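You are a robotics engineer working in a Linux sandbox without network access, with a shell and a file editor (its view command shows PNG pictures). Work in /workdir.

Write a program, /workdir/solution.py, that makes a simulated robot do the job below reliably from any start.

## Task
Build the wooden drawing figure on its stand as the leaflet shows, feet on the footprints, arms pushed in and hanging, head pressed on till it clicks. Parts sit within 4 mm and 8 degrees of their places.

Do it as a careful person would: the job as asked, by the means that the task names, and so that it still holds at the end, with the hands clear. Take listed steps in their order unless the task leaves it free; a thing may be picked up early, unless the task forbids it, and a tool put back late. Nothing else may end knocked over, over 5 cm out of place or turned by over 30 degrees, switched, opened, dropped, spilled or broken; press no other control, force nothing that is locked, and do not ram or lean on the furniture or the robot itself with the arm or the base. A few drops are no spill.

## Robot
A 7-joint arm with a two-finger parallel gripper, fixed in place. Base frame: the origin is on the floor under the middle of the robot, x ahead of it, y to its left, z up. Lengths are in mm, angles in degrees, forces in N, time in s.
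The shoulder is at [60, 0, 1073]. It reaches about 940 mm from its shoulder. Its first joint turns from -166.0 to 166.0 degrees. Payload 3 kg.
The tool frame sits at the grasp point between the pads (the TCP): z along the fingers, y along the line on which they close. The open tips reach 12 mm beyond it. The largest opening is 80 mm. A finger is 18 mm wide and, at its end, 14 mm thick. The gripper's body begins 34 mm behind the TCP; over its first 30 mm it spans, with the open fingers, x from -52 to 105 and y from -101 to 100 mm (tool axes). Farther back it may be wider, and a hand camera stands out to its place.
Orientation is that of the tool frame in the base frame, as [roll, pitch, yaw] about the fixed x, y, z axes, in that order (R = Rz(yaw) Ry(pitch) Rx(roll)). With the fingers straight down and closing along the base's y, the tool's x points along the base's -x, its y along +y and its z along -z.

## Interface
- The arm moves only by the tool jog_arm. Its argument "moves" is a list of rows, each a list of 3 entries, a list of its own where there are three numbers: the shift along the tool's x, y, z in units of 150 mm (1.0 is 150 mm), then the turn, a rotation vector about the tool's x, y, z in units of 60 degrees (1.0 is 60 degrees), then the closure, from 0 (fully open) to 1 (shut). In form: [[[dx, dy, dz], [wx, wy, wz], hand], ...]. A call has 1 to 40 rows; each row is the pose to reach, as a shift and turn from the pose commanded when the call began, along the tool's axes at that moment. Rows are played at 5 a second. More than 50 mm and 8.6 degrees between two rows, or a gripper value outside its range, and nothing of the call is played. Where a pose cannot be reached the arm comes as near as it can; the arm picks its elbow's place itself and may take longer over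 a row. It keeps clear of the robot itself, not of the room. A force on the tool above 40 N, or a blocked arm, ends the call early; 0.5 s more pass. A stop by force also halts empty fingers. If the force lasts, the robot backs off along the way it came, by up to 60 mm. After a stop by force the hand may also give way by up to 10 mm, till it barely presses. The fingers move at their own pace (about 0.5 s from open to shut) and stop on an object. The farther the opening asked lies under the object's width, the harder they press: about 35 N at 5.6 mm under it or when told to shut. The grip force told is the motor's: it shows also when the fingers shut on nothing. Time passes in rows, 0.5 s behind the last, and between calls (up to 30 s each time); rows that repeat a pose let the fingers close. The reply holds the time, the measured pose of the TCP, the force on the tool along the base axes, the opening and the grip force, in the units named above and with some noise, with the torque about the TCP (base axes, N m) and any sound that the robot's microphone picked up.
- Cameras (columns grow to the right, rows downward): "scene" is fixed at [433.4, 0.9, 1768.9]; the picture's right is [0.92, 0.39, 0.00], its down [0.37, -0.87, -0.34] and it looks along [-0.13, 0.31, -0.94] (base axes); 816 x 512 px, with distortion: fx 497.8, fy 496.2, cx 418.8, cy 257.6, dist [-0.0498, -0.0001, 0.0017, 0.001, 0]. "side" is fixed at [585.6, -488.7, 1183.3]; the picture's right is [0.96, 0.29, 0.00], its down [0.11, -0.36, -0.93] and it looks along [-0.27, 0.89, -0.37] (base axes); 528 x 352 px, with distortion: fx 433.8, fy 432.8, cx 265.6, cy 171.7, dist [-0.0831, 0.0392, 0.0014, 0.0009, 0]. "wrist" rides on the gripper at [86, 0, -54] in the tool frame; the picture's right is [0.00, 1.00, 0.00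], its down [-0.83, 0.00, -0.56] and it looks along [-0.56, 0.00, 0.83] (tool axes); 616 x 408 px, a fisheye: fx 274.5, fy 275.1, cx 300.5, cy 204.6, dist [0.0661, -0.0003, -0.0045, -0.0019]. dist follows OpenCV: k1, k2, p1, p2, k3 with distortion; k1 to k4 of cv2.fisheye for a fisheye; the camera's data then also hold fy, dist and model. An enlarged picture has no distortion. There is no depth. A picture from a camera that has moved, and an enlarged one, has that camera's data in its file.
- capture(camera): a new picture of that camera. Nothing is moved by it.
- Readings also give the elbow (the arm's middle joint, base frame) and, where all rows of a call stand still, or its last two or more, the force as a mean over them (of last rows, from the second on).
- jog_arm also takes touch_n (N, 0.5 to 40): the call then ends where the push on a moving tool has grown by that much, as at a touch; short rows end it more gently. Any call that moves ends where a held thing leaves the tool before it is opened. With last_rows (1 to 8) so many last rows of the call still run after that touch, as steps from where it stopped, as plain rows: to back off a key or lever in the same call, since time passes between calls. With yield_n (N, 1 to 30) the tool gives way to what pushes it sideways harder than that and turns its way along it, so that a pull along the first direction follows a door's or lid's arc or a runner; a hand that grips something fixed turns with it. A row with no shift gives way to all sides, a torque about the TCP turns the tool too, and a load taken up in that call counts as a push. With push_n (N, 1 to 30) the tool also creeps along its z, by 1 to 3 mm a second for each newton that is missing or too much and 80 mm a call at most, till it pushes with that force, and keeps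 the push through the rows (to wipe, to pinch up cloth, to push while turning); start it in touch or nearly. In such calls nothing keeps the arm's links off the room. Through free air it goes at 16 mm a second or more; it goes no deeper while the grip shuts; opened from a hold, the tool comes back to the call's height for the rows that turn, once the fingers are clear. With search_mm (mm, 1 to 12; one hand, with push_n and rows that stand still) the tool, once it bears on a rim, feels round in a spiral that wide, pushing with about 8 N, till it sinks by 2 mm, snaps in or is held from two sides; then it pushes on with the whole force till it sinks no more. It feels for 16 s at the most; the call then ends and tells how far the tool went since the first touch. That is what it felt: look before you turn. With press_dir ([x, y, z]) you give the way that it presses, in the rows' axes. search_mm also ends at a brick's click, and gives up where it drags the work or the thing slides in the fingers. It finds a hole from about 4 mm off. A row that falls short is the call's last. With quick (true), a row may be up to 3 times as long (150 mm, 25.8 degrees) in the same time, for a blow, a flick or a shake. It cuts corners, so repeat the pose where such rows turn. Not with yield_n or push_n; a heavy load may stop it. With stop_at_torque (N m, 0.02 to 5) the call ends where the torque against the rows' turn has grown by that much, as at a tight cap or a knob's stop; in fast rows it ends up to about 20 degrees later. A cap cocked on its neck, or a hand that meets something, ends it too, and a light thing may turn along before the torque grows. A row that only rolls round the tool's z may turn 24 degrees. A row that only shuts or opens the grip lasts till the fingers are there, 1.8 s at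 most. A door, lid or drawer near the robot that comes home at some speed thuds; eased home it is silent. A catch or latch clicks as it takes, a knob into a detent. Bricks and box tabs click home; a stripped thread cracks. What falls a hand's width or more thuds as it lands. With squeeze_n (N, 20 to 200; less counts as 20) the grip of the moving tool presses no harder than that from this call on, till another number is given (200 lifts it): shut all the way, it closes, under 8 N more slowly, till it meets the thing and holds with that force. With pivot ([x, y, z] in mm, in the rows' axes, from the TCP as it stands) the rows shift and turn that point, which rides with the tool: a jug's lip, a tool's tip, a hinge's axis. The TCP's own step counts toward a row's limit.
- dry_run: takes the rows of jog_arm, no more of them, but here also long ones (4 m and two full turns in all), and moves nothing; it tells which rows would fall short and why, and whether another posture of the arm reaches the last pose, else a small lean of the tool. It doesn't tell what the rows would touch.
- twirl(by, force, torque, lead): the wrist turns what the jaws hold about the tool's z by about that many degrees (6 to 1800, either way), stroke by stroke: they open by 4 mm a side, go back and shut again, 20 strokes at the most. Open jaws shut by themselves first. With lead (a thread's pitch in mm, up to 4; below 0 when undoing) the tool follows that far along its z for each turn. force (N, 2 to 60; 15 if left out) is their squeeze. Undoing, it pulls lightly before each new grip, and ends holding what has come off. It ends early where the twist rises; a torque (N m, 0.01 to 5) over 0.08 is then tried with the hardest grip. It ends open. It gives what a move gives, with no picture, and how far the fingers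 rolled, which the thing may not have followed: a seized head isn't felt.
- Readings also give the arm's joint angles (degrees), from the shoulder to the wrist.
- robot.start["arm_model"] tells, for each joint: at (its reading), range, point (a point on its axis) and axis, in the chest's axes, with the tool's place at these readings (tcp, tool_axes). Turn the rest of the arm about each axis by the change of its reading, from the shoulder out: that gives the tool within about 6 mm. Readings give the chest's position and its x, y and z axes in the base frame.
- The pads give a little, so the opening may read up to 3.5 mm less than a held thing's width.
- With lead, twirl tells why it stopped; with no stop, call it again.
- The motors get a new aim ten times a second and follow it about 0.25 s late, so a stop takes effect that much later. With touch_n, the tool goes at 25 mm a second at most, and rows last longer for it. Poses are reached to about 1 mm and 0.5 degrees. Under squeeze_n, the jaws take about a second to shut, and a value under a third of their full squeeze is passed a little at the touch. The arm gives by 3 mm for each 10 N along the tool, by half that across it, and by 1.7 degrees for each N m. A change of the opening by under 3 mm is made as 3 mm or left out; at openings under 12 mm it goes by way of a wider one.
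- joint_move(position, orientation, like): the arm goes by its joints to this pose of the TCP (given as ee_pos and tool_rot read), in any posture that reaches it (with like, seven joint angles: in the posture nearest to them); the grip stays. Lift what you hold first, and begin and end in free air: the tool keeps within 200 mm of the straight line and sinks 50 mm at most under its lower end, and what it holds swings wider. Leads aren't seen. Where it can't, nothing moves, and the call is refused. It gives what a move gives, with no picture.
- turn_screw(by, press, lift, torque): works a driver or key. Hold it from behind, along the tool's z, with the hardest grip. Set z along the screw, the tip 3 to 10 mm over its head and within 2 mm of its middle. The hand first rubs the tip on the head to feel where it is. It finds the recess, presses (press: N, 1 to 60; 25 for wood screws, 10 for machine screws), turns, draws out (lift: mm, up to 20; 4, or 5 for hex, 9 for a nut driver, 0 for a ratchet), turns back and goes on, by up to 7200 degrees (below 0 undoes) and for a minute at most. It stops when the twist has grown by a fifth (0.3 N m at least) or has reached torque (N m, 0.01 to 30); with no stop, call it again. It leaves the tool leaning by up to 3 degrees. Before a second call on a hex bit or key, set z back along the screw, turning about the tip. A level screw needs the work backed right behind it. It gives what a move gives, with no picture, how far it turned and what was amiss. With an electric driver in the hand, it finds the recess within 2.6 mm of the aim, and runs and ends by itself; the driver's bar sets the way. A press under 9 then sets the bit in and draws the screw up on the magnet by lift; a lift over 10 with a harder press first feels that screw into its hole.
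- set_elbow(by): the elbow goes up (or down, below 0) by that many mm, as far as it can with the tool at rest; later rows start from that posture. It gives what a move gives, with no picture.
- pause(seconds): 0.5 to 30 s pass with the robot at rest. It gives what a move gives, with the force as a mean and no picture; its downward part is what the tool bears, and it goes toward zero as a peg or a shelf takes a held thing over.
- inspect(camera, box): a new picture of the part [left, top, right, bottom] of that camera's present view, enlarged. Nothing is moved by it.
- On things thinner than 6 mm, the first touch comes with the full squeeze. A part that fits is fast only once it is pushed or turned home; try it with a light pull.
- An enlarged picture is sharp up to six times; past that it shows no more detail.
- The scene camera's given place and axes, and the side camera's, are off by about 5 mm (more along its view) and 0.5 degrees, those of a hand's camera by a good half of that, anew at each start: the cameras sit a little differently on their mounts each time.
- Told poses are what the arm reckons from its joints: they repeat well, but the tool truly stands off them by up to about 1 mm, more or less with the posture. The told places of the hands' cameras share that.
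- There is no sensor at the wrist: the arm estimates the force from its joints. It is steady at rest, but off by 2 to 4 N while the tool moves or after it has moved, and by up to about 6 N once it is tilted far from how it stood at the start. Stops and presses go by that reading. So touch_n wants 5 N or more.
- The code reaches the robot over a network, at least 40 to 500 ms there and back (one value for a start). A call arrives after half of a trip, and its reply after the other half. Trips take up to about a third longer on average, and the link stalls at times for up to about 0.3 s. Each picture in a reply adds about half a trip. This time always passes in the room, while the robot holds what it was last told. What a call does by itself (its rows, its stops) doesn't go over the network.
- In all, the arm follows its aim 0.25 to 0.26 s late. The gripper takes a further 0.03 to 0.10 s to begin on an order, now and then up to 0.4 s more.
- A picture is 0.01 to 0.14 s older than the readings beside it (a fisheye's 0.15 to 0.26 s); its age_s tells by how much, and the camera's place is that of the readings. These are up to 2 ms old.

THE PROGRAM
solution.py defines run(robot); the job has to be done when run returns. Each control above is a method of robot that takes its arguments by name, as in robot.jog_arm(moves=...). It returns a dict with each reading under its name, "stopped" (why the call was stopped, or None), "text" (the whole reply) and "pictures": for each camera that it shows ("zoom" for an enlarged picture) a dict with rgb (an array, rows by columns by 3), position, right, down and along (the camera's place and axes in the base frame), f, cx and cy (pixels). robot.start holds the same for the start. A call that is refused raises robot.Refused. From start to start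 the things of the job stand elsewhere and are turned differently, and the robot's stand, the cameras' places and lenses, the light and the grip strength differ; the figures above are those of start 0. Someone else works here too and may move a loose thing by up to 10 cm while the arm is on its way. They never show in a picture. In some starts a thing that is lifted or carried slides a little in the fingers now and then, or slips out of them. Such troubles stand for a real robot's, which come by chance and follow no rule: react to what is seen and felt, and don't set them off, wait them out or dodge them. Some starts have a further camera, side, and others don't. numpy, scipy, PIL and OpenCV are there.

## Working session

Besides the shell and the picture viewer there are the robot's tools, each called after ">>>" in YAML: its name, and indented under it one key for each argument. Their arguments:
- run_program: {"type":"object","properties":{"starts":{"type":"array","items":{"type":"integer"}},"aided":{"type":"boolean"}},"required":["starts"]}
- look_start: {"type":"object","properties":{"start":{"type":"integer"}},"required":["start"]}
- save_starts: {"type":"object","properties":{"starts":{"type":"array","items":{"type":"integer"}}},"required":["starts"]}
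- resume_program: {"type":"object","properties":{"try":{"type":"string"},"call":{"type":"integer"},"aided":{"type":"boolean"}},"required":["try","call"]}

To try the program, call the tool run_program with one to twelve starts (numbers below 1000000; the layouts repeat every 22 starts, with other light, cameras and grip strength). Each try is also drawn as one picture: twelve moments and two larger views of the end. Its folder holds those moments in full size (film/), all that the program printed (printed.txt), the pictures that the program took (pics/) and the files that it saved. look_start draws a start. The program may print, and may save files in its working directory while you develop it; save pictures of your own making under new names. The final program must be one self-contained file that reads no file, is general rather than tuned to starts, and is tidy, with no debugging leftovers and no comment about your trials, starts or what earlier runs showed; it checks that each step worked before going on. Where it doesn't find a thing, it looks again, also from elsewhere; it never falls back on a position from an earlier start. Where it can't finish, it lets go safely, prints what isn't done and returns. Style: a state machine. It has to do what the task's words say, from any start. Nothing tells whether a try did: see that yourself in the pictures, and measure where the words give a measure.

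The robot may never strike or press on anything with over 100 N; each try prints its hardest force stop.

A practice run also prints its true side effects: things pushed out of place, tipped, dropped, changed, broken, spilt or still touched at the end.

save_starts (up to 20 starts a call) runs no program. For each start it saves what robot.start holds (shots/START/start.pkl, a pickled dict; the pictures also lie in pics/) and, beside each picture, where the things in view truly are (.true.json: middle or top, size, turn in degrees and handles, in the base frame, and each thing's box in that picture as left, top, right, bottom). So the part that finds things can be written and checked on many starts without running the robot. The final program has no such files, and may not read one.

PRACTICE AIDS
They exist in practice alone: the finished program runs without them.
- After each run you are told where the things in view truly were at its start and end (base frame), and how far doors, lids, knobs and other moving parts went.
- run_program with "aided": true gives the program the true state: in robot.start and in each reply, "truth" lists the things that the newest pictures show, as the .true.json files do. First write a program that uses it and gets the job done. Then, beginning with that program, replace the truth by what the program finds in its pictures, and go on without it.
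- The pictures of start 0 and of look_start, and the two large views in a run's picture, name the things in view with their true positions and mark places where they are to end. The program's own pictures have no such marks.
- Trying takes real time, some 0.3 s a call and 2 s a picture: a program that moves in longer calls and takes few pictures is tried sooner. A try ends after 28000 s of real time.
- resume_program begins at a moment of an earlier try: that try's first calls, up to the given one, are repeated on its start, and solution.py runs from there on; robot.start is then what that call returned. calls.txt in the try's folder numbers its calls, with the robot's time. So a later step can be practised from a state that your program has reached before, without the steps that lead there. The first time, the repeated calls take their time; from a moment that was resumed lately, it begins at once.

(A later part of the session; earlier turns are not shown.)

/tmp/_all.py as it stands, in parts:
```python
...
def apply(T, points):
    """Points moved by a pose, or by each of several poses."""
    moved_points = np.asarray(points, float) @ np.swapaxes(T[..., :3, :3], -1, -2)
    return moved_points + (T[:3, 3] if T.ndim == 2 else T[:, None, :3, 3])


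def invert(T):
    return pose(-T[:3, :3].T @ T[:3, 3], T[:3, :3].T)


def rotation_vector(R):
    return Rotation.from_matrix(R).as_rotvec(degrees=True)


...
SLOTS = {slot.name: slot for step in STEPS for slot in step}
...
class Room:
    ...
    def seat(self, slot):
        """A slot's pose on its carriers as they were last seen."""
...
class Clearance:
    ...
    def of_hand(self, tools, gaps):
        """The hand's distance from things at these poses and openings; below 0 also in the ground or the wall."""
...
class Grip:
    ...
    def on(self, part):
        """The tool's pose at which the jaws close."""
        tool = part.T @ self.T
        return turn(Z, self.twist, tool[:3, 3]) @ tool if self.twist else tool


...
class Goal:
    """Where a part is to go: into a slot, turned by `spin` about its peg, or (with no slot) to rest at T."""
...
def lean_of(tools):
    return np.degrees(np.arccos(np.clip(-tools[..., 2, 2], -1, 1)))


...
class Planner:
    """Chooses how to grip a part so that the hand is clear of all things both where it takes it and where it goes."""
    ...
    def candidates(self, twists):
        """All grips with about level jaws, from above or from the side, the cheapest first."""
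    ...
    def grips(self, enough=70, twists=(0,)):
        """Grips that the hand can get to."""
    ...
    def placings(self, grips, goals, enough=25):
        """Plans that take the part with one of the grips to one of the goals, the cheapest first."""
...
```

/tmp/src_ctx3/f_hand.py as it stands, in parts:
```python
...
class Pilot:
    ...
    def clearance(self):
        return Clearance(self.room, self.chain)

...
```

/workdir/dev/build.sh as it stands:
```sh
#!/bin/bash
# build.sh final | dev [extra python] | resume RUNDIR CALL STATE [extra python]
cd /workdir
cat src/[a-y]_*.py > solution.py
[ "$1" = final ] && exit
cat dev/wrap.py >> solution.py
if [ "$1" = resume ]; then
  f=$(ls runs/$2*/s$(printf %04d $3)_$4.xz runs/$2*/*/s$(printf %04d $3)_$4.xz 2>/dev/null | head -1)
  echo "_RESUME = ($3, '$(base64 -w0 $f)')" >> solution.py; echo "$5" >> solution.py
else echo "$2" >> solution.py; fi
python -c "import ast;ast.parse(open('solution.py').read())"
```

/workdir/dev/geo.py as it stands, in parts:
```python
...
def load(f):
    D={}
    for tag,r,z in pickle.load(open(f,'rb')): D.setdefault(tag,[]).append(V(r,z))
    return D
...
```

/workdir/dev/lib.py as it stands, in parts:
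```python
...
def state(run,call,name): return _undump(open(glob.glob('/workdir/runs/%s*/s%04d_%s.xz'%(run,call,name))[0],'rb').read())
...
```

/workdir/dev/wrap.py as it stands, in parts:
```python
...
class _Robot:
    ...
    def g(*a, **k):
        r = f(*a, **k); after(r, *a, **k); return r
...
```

View /tmp/m.png

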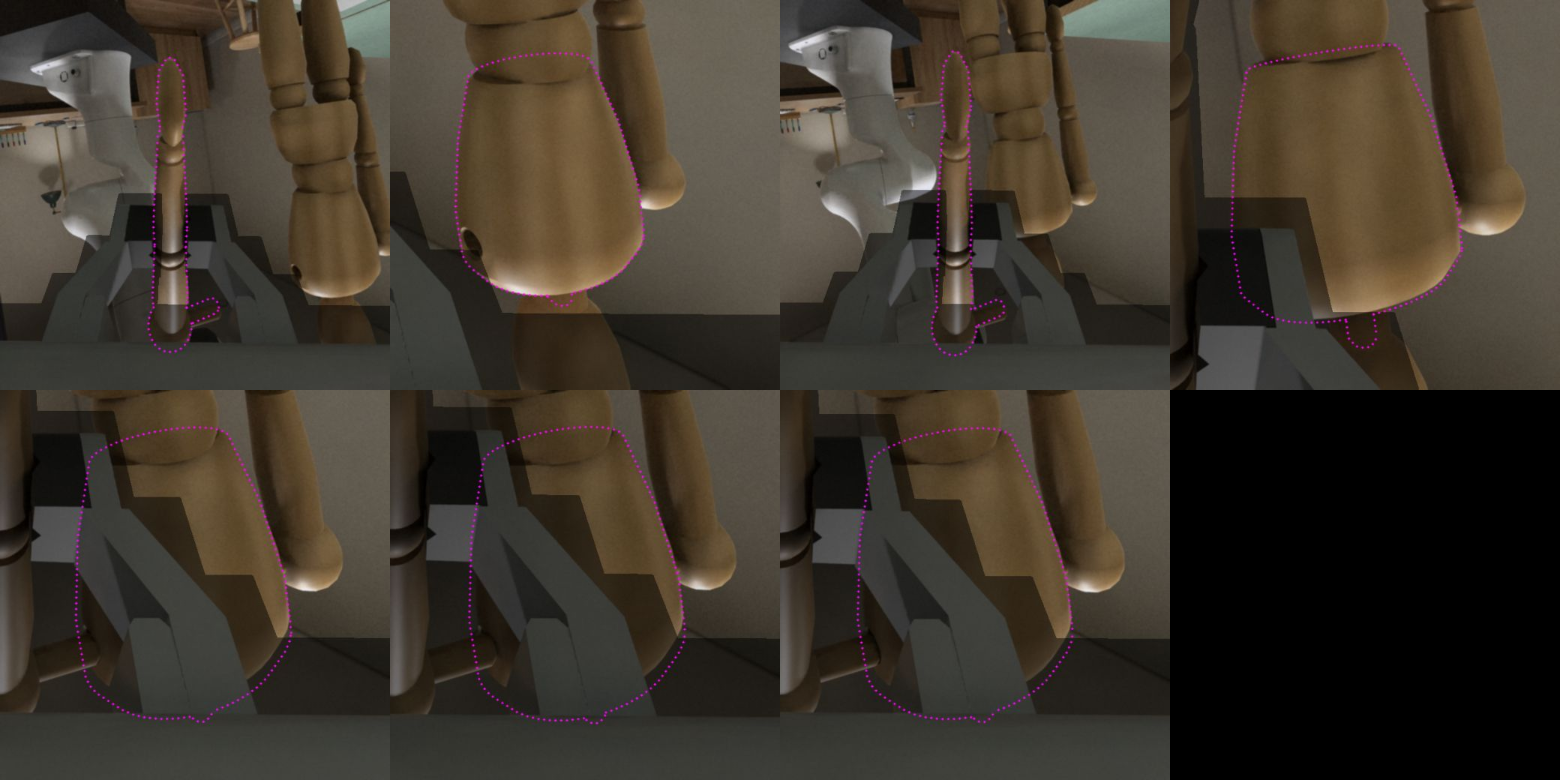

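```bash
cd /workdir && ls runs/027_start0 | grep "^s04" | tr '\n' ' ' && dev/build.sh resume 027_start0 452 align "
def _STOP(job, name):
    hand, room, goal = job.hand, job.room, job.plan.goal
    chest = room.built['chest block']; S = room.stand.T[:3, :3]; log = []
    hub = job.tool_at_goal(30); hand.slide(hub)
    for aside in [(0,0,0),(-25,38,0),(0,0,0),(25,-38,0),(0,0,0),(38,25,0),(0,0,0),(-38,-25,0),(0,0,0),(0,0,30),(0,0,0)]:
        hand.slide(moved(hub, aside)); a = hand.at.copy()
        print('aside', aside, 'miss', (a - moved(hub, aside))[:3, 3].round(2).tolist(), rotation_vector(a[:3,:3] @ hub[:3,:3].T).round(2).tolist())
        for k in range(3):
            if k == 2: hand.wait(1)
            v = hand.photograph(chest.corners)
            f = fit_pose([v], chest.shape.pieces, chest.T, doubt(3, 0.1), FINE, hidden=masks_of([v], [room.built['waist ball'], room.built['hip block']]))
            print('   creep', (hand.at - a)[:3, 3].round(2).tolist(), 'fit', (f.T - chest.T)[:3, 3].round(2).tolist(), '%.2f' % f.support, 'age', _S['rep']['pictures']['zoom'].get('age_s'))
    return True
"
```

```text
s0430_approach.xz s0430_choose.xz s0450_check_hold.xz s0452_align.xz s0464_set_on.xz s0488_check.xz 
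```

>>> resume_program:
  try: "027_start0"
  call: 452

```text
start 0: the program ran to its end; ended at 646 s after 56 calls; force stops 0; side effects: mk head is still touched; picture: runs/028_start0/film.png
truly, at the start (base frame, mm): figure stand middle [384.0, 360.0, 761.0], turned -32.0 degrees; wooden lower leg middle [187.0, 592.0, 799.0], turned 89.0 degrees; wooden thigh middle [117.0, 540.0, 791.0], turned -82.0 degrees; wooden arm middle [524.0, 243.0, 756.0], turned -102.0 degrees; wooden lower leg middle [174.0, 711.0, 799.0], turned -113.0 degrees; wooden thigh middle [86.0, 738.0, 791.0], turned 71.0 degrees; wooden arm middle [494.0, 141.0, 756.0], turned 138.0 degrees; wooden hip block middle [636.0, 153.0, 784.0], turned -63.0 degrees; wooden waist ball middle [133.0, 461.0, 758.0], turned -126.0 degrees; wooden chest block middle [593.0, 50.0, 786.0], turned -36.0 degrees; wooden head middle [529.0, 103.0, 762.0], turned 14.0 degrees; leg parts board middle [140.0, 642.0, 749.0], turned -45.0 degrees
truly, at the end (base frame, mm): figure stand middle [384.0, 360.0, 761.0], turned -32.0 degrees; wooden lower leg middle [363.0, 359.0, 812.0], turned -31.0 degrees; wooden thigh middle [370.0, 369.0, 888.0], turned 7.0 degrees; wooden arm middle [524.0, 243.0, 756.0], turned -102.0 degrees; wooden lower leg middle [392.0, 341.0, 812.0], turned -32.0 degrees; wooden thigh middle [399.0, 351.0, 888.0], turned -95.0 degrees; wooden arm middle [494.0, 141.0, 756.0], turned 138.0 degrees; wooden hip block middle [384.0, 360.0, 952.0], turned -31.0 degrees; wooden waist ball middle [385.0, 360.0, 960.0], turned 4.0 degrees; wooden chest block middle [384.0, 360.0, 1006.0], turned -32.0 degrees; wooden head middle [385.0, 360.0, 1086.0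], turned 10.0 degrees; drawing figure leaflet middle [580.0, 609.0, 873.0], turned -47.0 degrees; body parts board middle [567.0, 186.0, 820.0], turned -43.0 degrees
1.42] 0.90 age 0.21
aside (25, -38, 0) miss [-0.87, 2.4, 0.29] [0.01, 0.08, -0.14]
   creep [1.25, -2.12, 0.01] fit [0.0, -0.71, 1.29] 0.88 age 0.206
   creep [1.15, -2.02, -0.09] fit [-0.26, -0.45, 1.41] 0.88 age 0.22
   creep [1.22, -2.08, -0.09] fit [-0.16, -0.55, 1.53] 0.88 age 0.194
aside (0, 0, 0) miss [-1.27, 1.8, -0.01] [-0.04, 0.02, -0.07]
   creep [1.02, -2.08, 0.21] fit [-0.51, -0.34, 1.58] 0.93 age 0.204
   creep [1.02, -2.08, 0.21] fit [-0.46, -0.48, 1.61] 0.90 age 0.195
   creep [1.02, -2.08, 0.21] fit [-0.47, -0.41, 1.59] 0.91 age 0.216
aside (38, 25, 0) miss [-1.27, 2.5, 0.29] [-0.04, 0.02, -0.07]
   creep [1.12, -2.08, -0.39] fit [-0.18, -0.56, 1.01] 0.89 age 0.212
   creep [1.02, -2.18, -0.49] fit [-0.07, -0.4, 1.54] 0.90 age 0.203
   creep [1.12, -2.18, -0.39] fit [-0.09, -0.41, 1.58] 0.88 age 0.201
aside (0, 0, 0) miss [-1.27, 1.8, -0.61] [-0.04, 0.02, -0.07]
   creep [1.32, -2.18, 0.21] fit [-0.13, -0.48, 1.84] 0.91 age 0.207
   creep [1.42, -2.18, 0.11] fit [-0.33, -0.59, 1.44] 0.88 age 0.198
   creep [1.52, -2.08, 0.11] fit [-0.28, -0.55, 1.48] 0.88 age 0.195
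aside (-38, -25, 0) miss [-0.77, 2.0, -0.01] [0.26, 0.05, 0.24]
   creep [0.43, -2.12, -0.45] fit [-1.1, -1.04, 1.01] 0.92 age 0.222
   creep [0.63, -2.12, -0.25] fit [-0.34, -0.81, 1.65] 0.93 age 0.222
   creep [0.7, -2.19, -0.14] fit [-0.59, -0.78, 1.47] 0.92 age 0.22
aside (0, 0, 0) miss [-0.57, 2.2, 0.29] [0.14, 0.06, 0.3]
   creep [1.11, -2.17, 0.03] fit [-0.38, -0.68, 1.41] 0.89 age 0.197
   creep [0.91, -2.17, 0.03] fit [-0.36, -0.55, 1.57] 0.92 age 0.197
   creep [0.8, -2.19, -0.14] fit [-0.25, -0.57, 1.58] 0.91 age 0.205
aside (0, 0, 30) miss [-0.97, 2.4, 0.09] [-0.33, -0.13, -0.22]
   creep [1.11, -2.25, 0.2] fit [-0.39, -0.75, 1.39] 0.87 age 0.224
   creep [1.11, -2.15, 0.0] fit [-0.26, -0.37, 1.33] 0.85 age 0.215
   creep [1.09, -2.16, -0.17] fit [-0.25, -0.4, 1.55] 0.86 age 0.216
aside (0, 0, 0) miss [-1.37, 2.5, -0.21] [0.08, 0.44, -0.19]
   creep [0.86, -2.56, 0.46] fit [-0.11, -0.86, 1.92] 0.88 age 0.202
   creep [0.76, -2.46, 0.46] fit [-0.64, -0.54, 1.68] 0.90 age 0.216
   creep [0.8, -2.44, 0.29] fit [-0.49, -0.45, 1.59] 0.90 age 0.213
TROUBLES []
MISFIT {'right lower leg': [-0.2, 0.3], 'left lower leg': [-0.4, 1.3], 'right thigh': [-0.8, 0.0], 'left thigh': [-0.4, 0.0], 'hip block': [0.5, 0.3], 'waist ball': [-0.5, 0.0], 'chest block': [-1.1, 0.5]}
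Not done: the head is not on the figure; the right arm is not on the figure; the left arm is not on the figure.
```

```bash
cd /workdir/dev && cat ../start0/pics/000_wrist.json; echo; cat ../runs/028_start0/pics/$(ls ../runs/028_start0/pics | grep zoom.json | tail -1); echo; python - <<'EOF'
from lib import *
for run,c,n in (('024_start0',430,'choose'),('024_start1',68,'approach'),('024_start4',69,'approach')):
    d=state(run,c,n); print(d['hand']['camera'][:3,3],rotation_vector(d['hand']['camera'][:3,:3]),'mount',d['hand']['mount'][:3,3])
s=pickle.load(open(glob.glob('../shots/*/start.pkl')[0],'rb')); print({k:v for k,v in s['pictures']['wrist'].items() if k!='rgb'}, s['ee_pos'], s['tool_rot'])
EOF
head -12 ../runs/028_start0/printed.txt
```

```text
{"position": [-64.9, 436.1, 1041.4], "right": [0.0009, 1.0, 0.0008], "down": [0.8269, -0.0013, 0.5624], "along": [0.5624, 0.0001, -0.8269], "f": 274.5, "cx": 300.5, "cy": 204.6, "fy": 275.1, "dist": [0.0661, -0.0003, -0.0045, -0.0019], "model": "fisheye", "age_s": 0.212}
{"position": [458.4, 433.6, 1086.8], "right": [0.7179, -0.6961, 0.0077], "down": [-0.1985, -0.1942, 0.9607], "along": [-0.6673, -0.6911, -0.2776], "f": 825.6, "cx": 290.7, "cy": 671.9, "age_s": 0.213}
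[ 85.6  -1.1 -55.5] [-26.75 -26.86  87.11] mount [-0.11 -1.69 -2.33]
[ 87.1   1.1 -55.8] [-26.91 -26.7   87.13] mount [-2.27 -1.48  4.41]
[ 87.2  -0.9 -55.4] [-26.75 -26.77  87.04] mount [-1.81 -3.58  5.07]
{'position': array([ 298.3,  296.5, 1071.2]), 'right': array([-0.,  1.,  0.]), 'down': array([ 0.83, -0.  ,  0.56]), 'along': array([ 0.56,  0.  , -0.83]), 'f': 274.5, 'cx': 300.5, 'cy': 204.6, 'fy': 275.1, 'dist': array([ 0.07, -0.  , -0.  , -0.  ]), 'model': 'fisheye', 'age_s': 0.225} [383.8, 296.9, 1016.0] [180.0, 0.0, -179.9]
  PLAN head tilt 76 cost 1.36 | z 37.2 open 31/47 tw 0 | pick lean 36 | place lean 40 from 78 cam down spin 75 | exit [ 0.  0. 50.]
[452|0s|28] align
aside (0, 0, 0) miss [0.63, 0.2, -0.71] [0.12, 0.19, 0.04]
   creep [1.2, -2.45, -0.09] fit [-0.16, -0.69, 1.45] 0.85 age 0.218
   creep [1.2, -2.45, -0.09] fit [-0.25, -0.72, 1.35] 0.86 age 0.219
   creep [1.1, -2.45, -0.09] fit [-0.32, -0.76, 1.36] 0.85 age 0.194
aside (-25, 38, 0) miss [-1.97, 2.3, 0.29] [-0.17, -0.39, -0.16]
   creep [1.03, -2.26, 0.38] fit [-0.52, -0.39, 1.79] 0.87 age 0.203
   creep [1.23, -2.46, 0.38] fit [-0.39, -0.68, 1.72] 0.88 age 0.194
   creep [1.18, -2.53, 0.2] fit [-0.52, -0.6, 1.7] 0.86 age 0.202
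aside (0, 0, 0) miss [-1.27, 2.4, 0.09] [0.01, 0.08, -0.14]
   creep [1.45, -2.32, -0.29] fit [0.02, -0.62, 1.5] 0.88 age 0.211
```

```bash
cd /workdir && dev/build.sh dev "
_LOG = []
_ph = Hand.photograph
def _ph2(self, points, of_load=False):
    self.wait(0.6); a = self.at.copy(); v = _ph(self, points, of_load); self.at = a
    _LOG.append(dict(at=a.tolist(), told=v.told.tolist(), q=self.q.tolist(), gap=self.gap, keys=list(_S['rep']))); _json.dump(_LOG, open('log.json', 'w')); return v
Hand.photograph = _ph2
def _STOP(job, name):
    if name != 'choose': return False
    c = job.room.stand.T[:3, 3]
    job.pilot.views(c + lathe((0, 75)), *[(job.facing(c) + a, e, d) for a, e, d in ((180, 80, 250), (150, 70, 200), (-150, 70, 200), (90, 35, 220), (-90, 35, 220), (0, 25, 200), (40, 35, 150), (-40, 35, 150))])
    return True
"
```

```text
(no output)
```

>>> run_program:
  starts: [1,4]

```text
start 1: the program ran to its end; ended at 129 s after 92 calls; force stops 0; side effects: none; picture: runs/029_start1/film.png
truly, at the start (base frame, mm): figure stand middle [395.0, 489.0, 761.0], turned -28.0 degrees; wooden lower leg middle [163.0, 815.0, 799.0], turned 68.0 degrees; wooden thigh middle [127.0, 629.0, 791.0], turned 129.0 degrees; wooden arm middle [711.0, 408.0, 756.0], turned 33.0 degrees; wooden lower leg middle [275.0, 776.0, 799.0], turned 6.0 degrees; wooden thigh middle [148.0, 740.0, 791.0], turned -123.0 degrees; wooden arm middle [687.0, 290.0, 756.0], turned -77.0 degrees; wooden hip block middle [547.0, 320.0, 784.0], turned 23.0 degrees; wooden waist ball middle [35.0, 779.0, 758.0], turned 157.0 degrees; wooden chest block middle [626.0, 138.0, 786.0], turned -71.0 degrees; wooden head middle [784.0, 294.0, 762.0], turned -95.0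 degrees; leg parts board middle [175.0, 748.0, 749.0], turned -45.0 degrees
truly, at the end (base frame, mm): figure stand middle [395.0, 489.0, 761.0], turned -28.0 degrees; wooden lower leg middle [163.0, 815.0, 799.0], turned 68.0 degrees; wooden thigh middle [127.0, 629.0, 791.0], turned 129.0 degrees; wooden arm middle [711.0, 408.0, 756.0], turned 33.0 degrees; wooden lower leg middle [275.0, 776.0, 799.0], turned 6.0 degrees; wooden thigh middle [148.0, 740.0, 791.0], turned -123.0 degrees; wooden arm middle [687.0, 290.0, 756.0], turned -77.0 degrees; wooden hip block middle [547.0, 320.0, 784.0], turned 23.0 degrees; wooden waist ball middle [35.0, 779.0, 758.0], turned 157.0 degrees; wooden chest block middle [626.0, 138.0, 786.0], turned -71.0 degrees; wooden head middle [784.0, 294.0, 762.0], turned -95.0 degrees; drawing figure leaflet middle [592.0, 727.0, 873.0], turned -45.0 degrees; body parts board middle [637.0, 287.0, 820.0], turned -45.0 degrees; leg parts board middle [175.0, 748.0, 749.0], turned -45.0 degrees
[0|0s|0] find_stand
[2|2s|2] map_table
    mount [-2.2 -1.2  3.8] [-0.03, 0.03, 0.31] sup 0.98 stand [393.4 490.5 763.4] -27.6
[39|50s|40] choose
TROUBLES []
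MISFIT {}
Not done: the right lower leg is not on the figure; the left lower leg is not on the figure; the right thigh is not on the figure; the left thigh is not on the figure; the hip block is not on the figure; the waist ball is not on the figure; the chest block is not on the figure; the head is not on the figure; the right arm is not on the figure; the left arm is not on the figure.

start 4: the program ran to its end; ended at 118 s after 89 calls; force stops 0; side effects: none; picture: runs/029_start4/film.png
truly, at the start (base frame, mm): figure stand middle [646.0, -39.0, 761.0], turned -87.0 degrees; wooden lower leg middle [570.0, 301.0, 799.0], turned -76.0 degrees; wooden thigh middle [680.0, 304.0, 791.0], turned -121.0 degrees; wooden arm middle [636.0, -389.0, 756.0], turned 36.0 degrees; wooden lower leg middle [531.0, 494.0, 750.0], turned 134.0 degrees; wooden thigh middle [640.0, 250.0, 791.0], turned -18.0 degrees; wooden arm middle [544.0, -292.0, 756.0], turned -49.0 degrees; wooden hip block middle [550.0, -366.0, 784.0], turned -159.0 degrees; wooden waist ball middle [728.0, 387.0, 758.0], turned 60.0 degrees; wooden chest block middle [757.0, -382.0, 786.0], turned 67.0 degrees; wooden head middle [725.0, -234.0, 762.0], turned 89.0 degrees; leg parts board middle [653.0, 305.0, 749.0], turned -90.0 degrees
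truly, at the end (base frame, mm): figure stand middle [646.0, -39.0, 761.0], turned -87.0 degrees; wooden lower leg middle [570.0, 301.0, 799.0], turned -76.0 degrees; wooden thigh middle [680.0, 304.0, 791.0], turned -121.0 degrees; wooden arm middle [636.0, -389.0, 756.0], turned 36.0 degrees; wooden lower leg middle [531.0, 494.0, 750.0], turned 134.0 degrees; wooden thigh middle [640.0, 250.0, 791.0], turned -18.0 degrees; wooden arm middle [544.0, -292.0, 756.0], turned -49.0 degrees; wooden hip block middle [550.0, -366.0, 784.0], turned -159.0 degrees; wooden waist ball middle [728.0, 387.0, 758.0], turned 60.0 degrees; wooden chest block middle [757.0, -382.0, 786.0], turned 67.0 degrees; wooden head middle [725.0, -234.0, 762.0], turned 89.0 degrees; drawing figure leaflet middle [940.0, 17.0, 873.0], turned -92.0 degrees; body parts board middle [626.0, -325.0, 820.0], turned -89.0 degrees; leg parts board middle [653.0, 305.0, 749.0], turned -90.0 degrees
[0|0s|0] find_stand
[2|1s|2] map_table
    mount [-2.4 -3.3  4.7] [0.0, 0.04, -0.12] sup 0.98 stand [644.6 -39.5 764. ] -87.3
[38|45s|37] choose
TROUBLES []
MISFIT {}
Not done: the right lower leg is not on the figure; the left lower leg is not on the figure; the right thigh is not on the figure; the left thigh is not on the figure; the hip block is not on the figure; the waist ball is not on the figure; the chest block is not on the figure; the head is not on the figure; the right arm is not on the figure; the left arm is not on the figure.
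```

```bash
cd /workdir/dev && python - <<'EOF'
from lib import *
for r in ('029_start1','029_start4'):
    L=json.load(open('../runs/%s/log.json'%r)); print(L[0]['keys'])
    A=np.array([e['at'] for e in L]); T=np.array([e['told'] for e in L])
    # told_p = at_p + R c + b
    M=np.concatenate([np.hstack([a[:3,:3],np.eye(3)]) for a in A]); y=(T[:,:3,3]-A[:,:3,3]).ravel()
    x,res,*_=np.linalg.lstsq(M,y,rcond=None); print('cam',x[:3],'base',x[3:],'rms',np.std(M@x-y))
    for a,t in list(zip(A,T))[::2]:
        C=invert(a)@t; print('   ',C[:3,3],'base off',t[:3,3]-apply(a,[86,0,-54]),rotation_vector(C[:3,:3]),'lean %.0f'%lean_of(a))
EOF
```

```text
['stopped', 'text', '1.07 times; it has an f, cx and cy of its own', 'pictures']
cam [ 86.15   0.05 -54.12] base [-0.85  0.98  1.55] rms 0.13086489251259473
    [ 85.72   1.1  -55.57] base off [-0.96  0.73  1.52] [-26.87 -26.87  87.1 ] lean 8
    [ 86.65   1.38 -55.81] base off [-0.98  1.03  1.89] [-26.81 -26.75  87.16] lean 8
    [ 85.07  -0.42 -55.64] base off [-0.79  0.7   1.61] [-26.71 -26.9   87.04] lean 1
    [ 85.35   1.64 -55.63] base off [-1.26  1.06  1.74] [-26.88 -26.82  87.18] lean 19
    [ 87.22   0.87 -55.55] base off [-0.78  0.84  1.83] [-26.85 -26.76  87.09] lean 16
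    [ 85.77  -1.41 -55.74] base off [-0.9   1.16  1.71] [-26.7  -26.87  87.12] lean 6
    [ 84.17  -0.15 -54.86] base off [-0.84  0.86  1.63] [-26.8  -26.94  87.01] lean 29
    [ 85.02   1.27 -55.25] base off [-1.    0.78  1.58] [-26.86 -26.87  87.14] lean 39
    [ 86.05   1.28 -55.86] base off [-1.17  1.07  1.61] [-26.8  -26.73  87.18] lean 29
['stopped', 'text', '1.07 times; it has an f, cx and cy of its own', 'pictures']
cam [ 86.2    0.01 -54.2 ] base [-0.87 -0.63  1.22] rms 0.15808618835418262
    [ 87.46  -0.6  -54.93] base off [-1.   -1.04  1.12] [-26.82 -26.76  87.05] lean 8
    [ 86.95  -1.02 -55.5 ] base off [-1.13 -0.56  1.62] [-26.77 -26.81  87.07] lean 8
    [ 86.62   0.9  -55.4 ] base off [-0.69 -0.83  1.41] [-26.87 -26.77  87.06] lean 1
    [ 86.49  -0.78 -55.69] base off [-1.06 -0.72  1.44] [-26.75 -26.72  87.06] lean 19
    [ 86.58  -0.91 -55.38] base off [-0.83 -0.4   1.49] [-26.75 -26.83  87.1 ] lean 16
    [ 85.81   1.11 -55.19] base off [-0.88 -0.75  1.17] [-26.84 -26.75  87.1 ] lean 6
    [ 86.16   0.95 -55.72] base off [-0.99 -0.91  1.43] [-26.86 -26.77  87.11] lean 29
    [ 86.14  -0.63 -56.04] base off [-1.42 -0.55  1.5 ] [-26.69 -26.77  87.06] lean 39
    [ 85.66  -1.01 -55.02] base off [-0.84 -0.59  1.06] [-26.76 -26.76  87.  ] lean 29
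```

```bash
cd /workdir/dev && cat > s6.py <<'EOF'
from lib import *
d=state('027_start0',1011,'choose'); room=d['room']; chain=object.__new__(Chain); vars(chain).update(d['chain'])
print({k:v for k,v in d['counts'].items() if k[1]==10})
slot=SLOTS['right arm']; part=room.built[slot.name]
pl=Planner(room,chain,part); c=pl.candidates((0,)); print(len(c)); g=pl.grips(25); print(len(g))
for x in g[:40:4]: T=x.on(part); print(round(x.cost,2),x.T[2,3].round(1),x.opening,'lean',lean_of(T).round(),'y',T[:3,1]@room.stand.T[:3,:3],'z',T[:3,2]@room.stand.T[:3,:3], pl.clearance.of_hand([room.seat(slot)@x.T],x.width+8))
print(len(pl.placings(g,[Goal(room.seat(slot),slot=slot,standoff=0)])))
EOF
python s6.py
```

```text
{('touch up the head', 10): 3, ('setback', 10): 3}
19152
29
2.12 -23.1 33 lean 43.0 y [-0.51  0.86  0.  ] z [ 0.58  0.34 -0.73] [-3.09]
2.41 -52.2 30 lean 61.0 y [0.84 0.49 0.22] z [ 0.53 -0.69 -0.49] [-0.8]
2.6 -23.9 33 lean 45.0 y [0.68 0.7  0.21] z [ 0.6  -0.37 -0.71] [-0.21]
2.4 -41.2 32 lean 64.0 y [0.68 0.7  0.21] z [ 0.71 -0.55 -0.44] [-1.29]
2.59 -42.5 32 lean 64.0 y [0.68 0.7  0.21] z [ 0.71 -0.55 -0.44] [-1.75]
2.37 -27.7 33 lean 52.0 y [ 0.27 -0.96 -0.06] z [ 0.75  0.25 -0.61] [-15.25]
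2.72 -25.8 33 lean 45.0 y [-0.68 -0.7  -0.21] z [ 0.6  -0.37 -0.71] [-6.79]
2.4 -27.7 33 lean 51.0 y [ 0.02 -0.99 -0.11] z [ 0.78  0.08 -0.63] [-14.91]
0
```

```bash
cd /workdir/dev && cat > s6.py <<'EOF'
from lib import *
d=state('027_start0',1011,'choose'); room=d['room']; room.shunned=[]; chain=object.__new__(Chain); vars(chain).update(d['chain'])
for name in ('right arm','left arm','chest block','hip block','left lower leg','right lower leg'):
  slot=SLOTS[name]; part=room.built[slot.name]
  pl=Planner(room,chain,part)
  for n in (25,100,300):
    t=time.time(); g=pl.grips(n); P=pl.placings(g,[Goal(room.seat(slot),slot=slot,standoff=0)]); print(name,n,len(g),len(P),'%.1fs'%(time.time()-t),end=' ')
    if P:
        x=P[0].grip; T=x.on(part); print(round(P[0].cost,2),x.T[2,3].round(1),x.opening,'lean',lean_of(T).round(),'y',T[:3,1]@room.stand.T[:3,:3],'z',T[:3,2]@room.stand.T[:3,:3]); break
    print()
EOF
python s6.py
```

```text
right arm 25 29 0 4.7s 
right arm 100 100 11 7.4s 3.2 -52.2 30 lean 72.0 y [ 0.27 -0.96 -0.06] z [ 0.91  0.28 -0.3 ]
left arm 25 31 28 2.1s 1.66 -40.5 32 lean 52.0 y [ 0.09 -1.   -0.01] z [-0.79 -0.06 -0.61]
chest block 25 0 0 0.6s 
chest block 100 0 0 0.6s 
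chest block 300 0 0 0.6s 
hip block 25 0 0 1.1s 
hip block 100 0 0 1.1s 
hip block 300 0 0 1.1s 
left lower leg 25 24 12 2.9s 4.51 69.0 37 lean 90.0 y [ 0.55  0.84 -0.  ] z [-0.84  0.55 -0.  ]
right lower leg 25 29 17 2.0s 4.37 69.0 37 lean 90.0 y [-0.48 -0.88  0.  ] z [ 0.88 -0.48 -0.  ]
```

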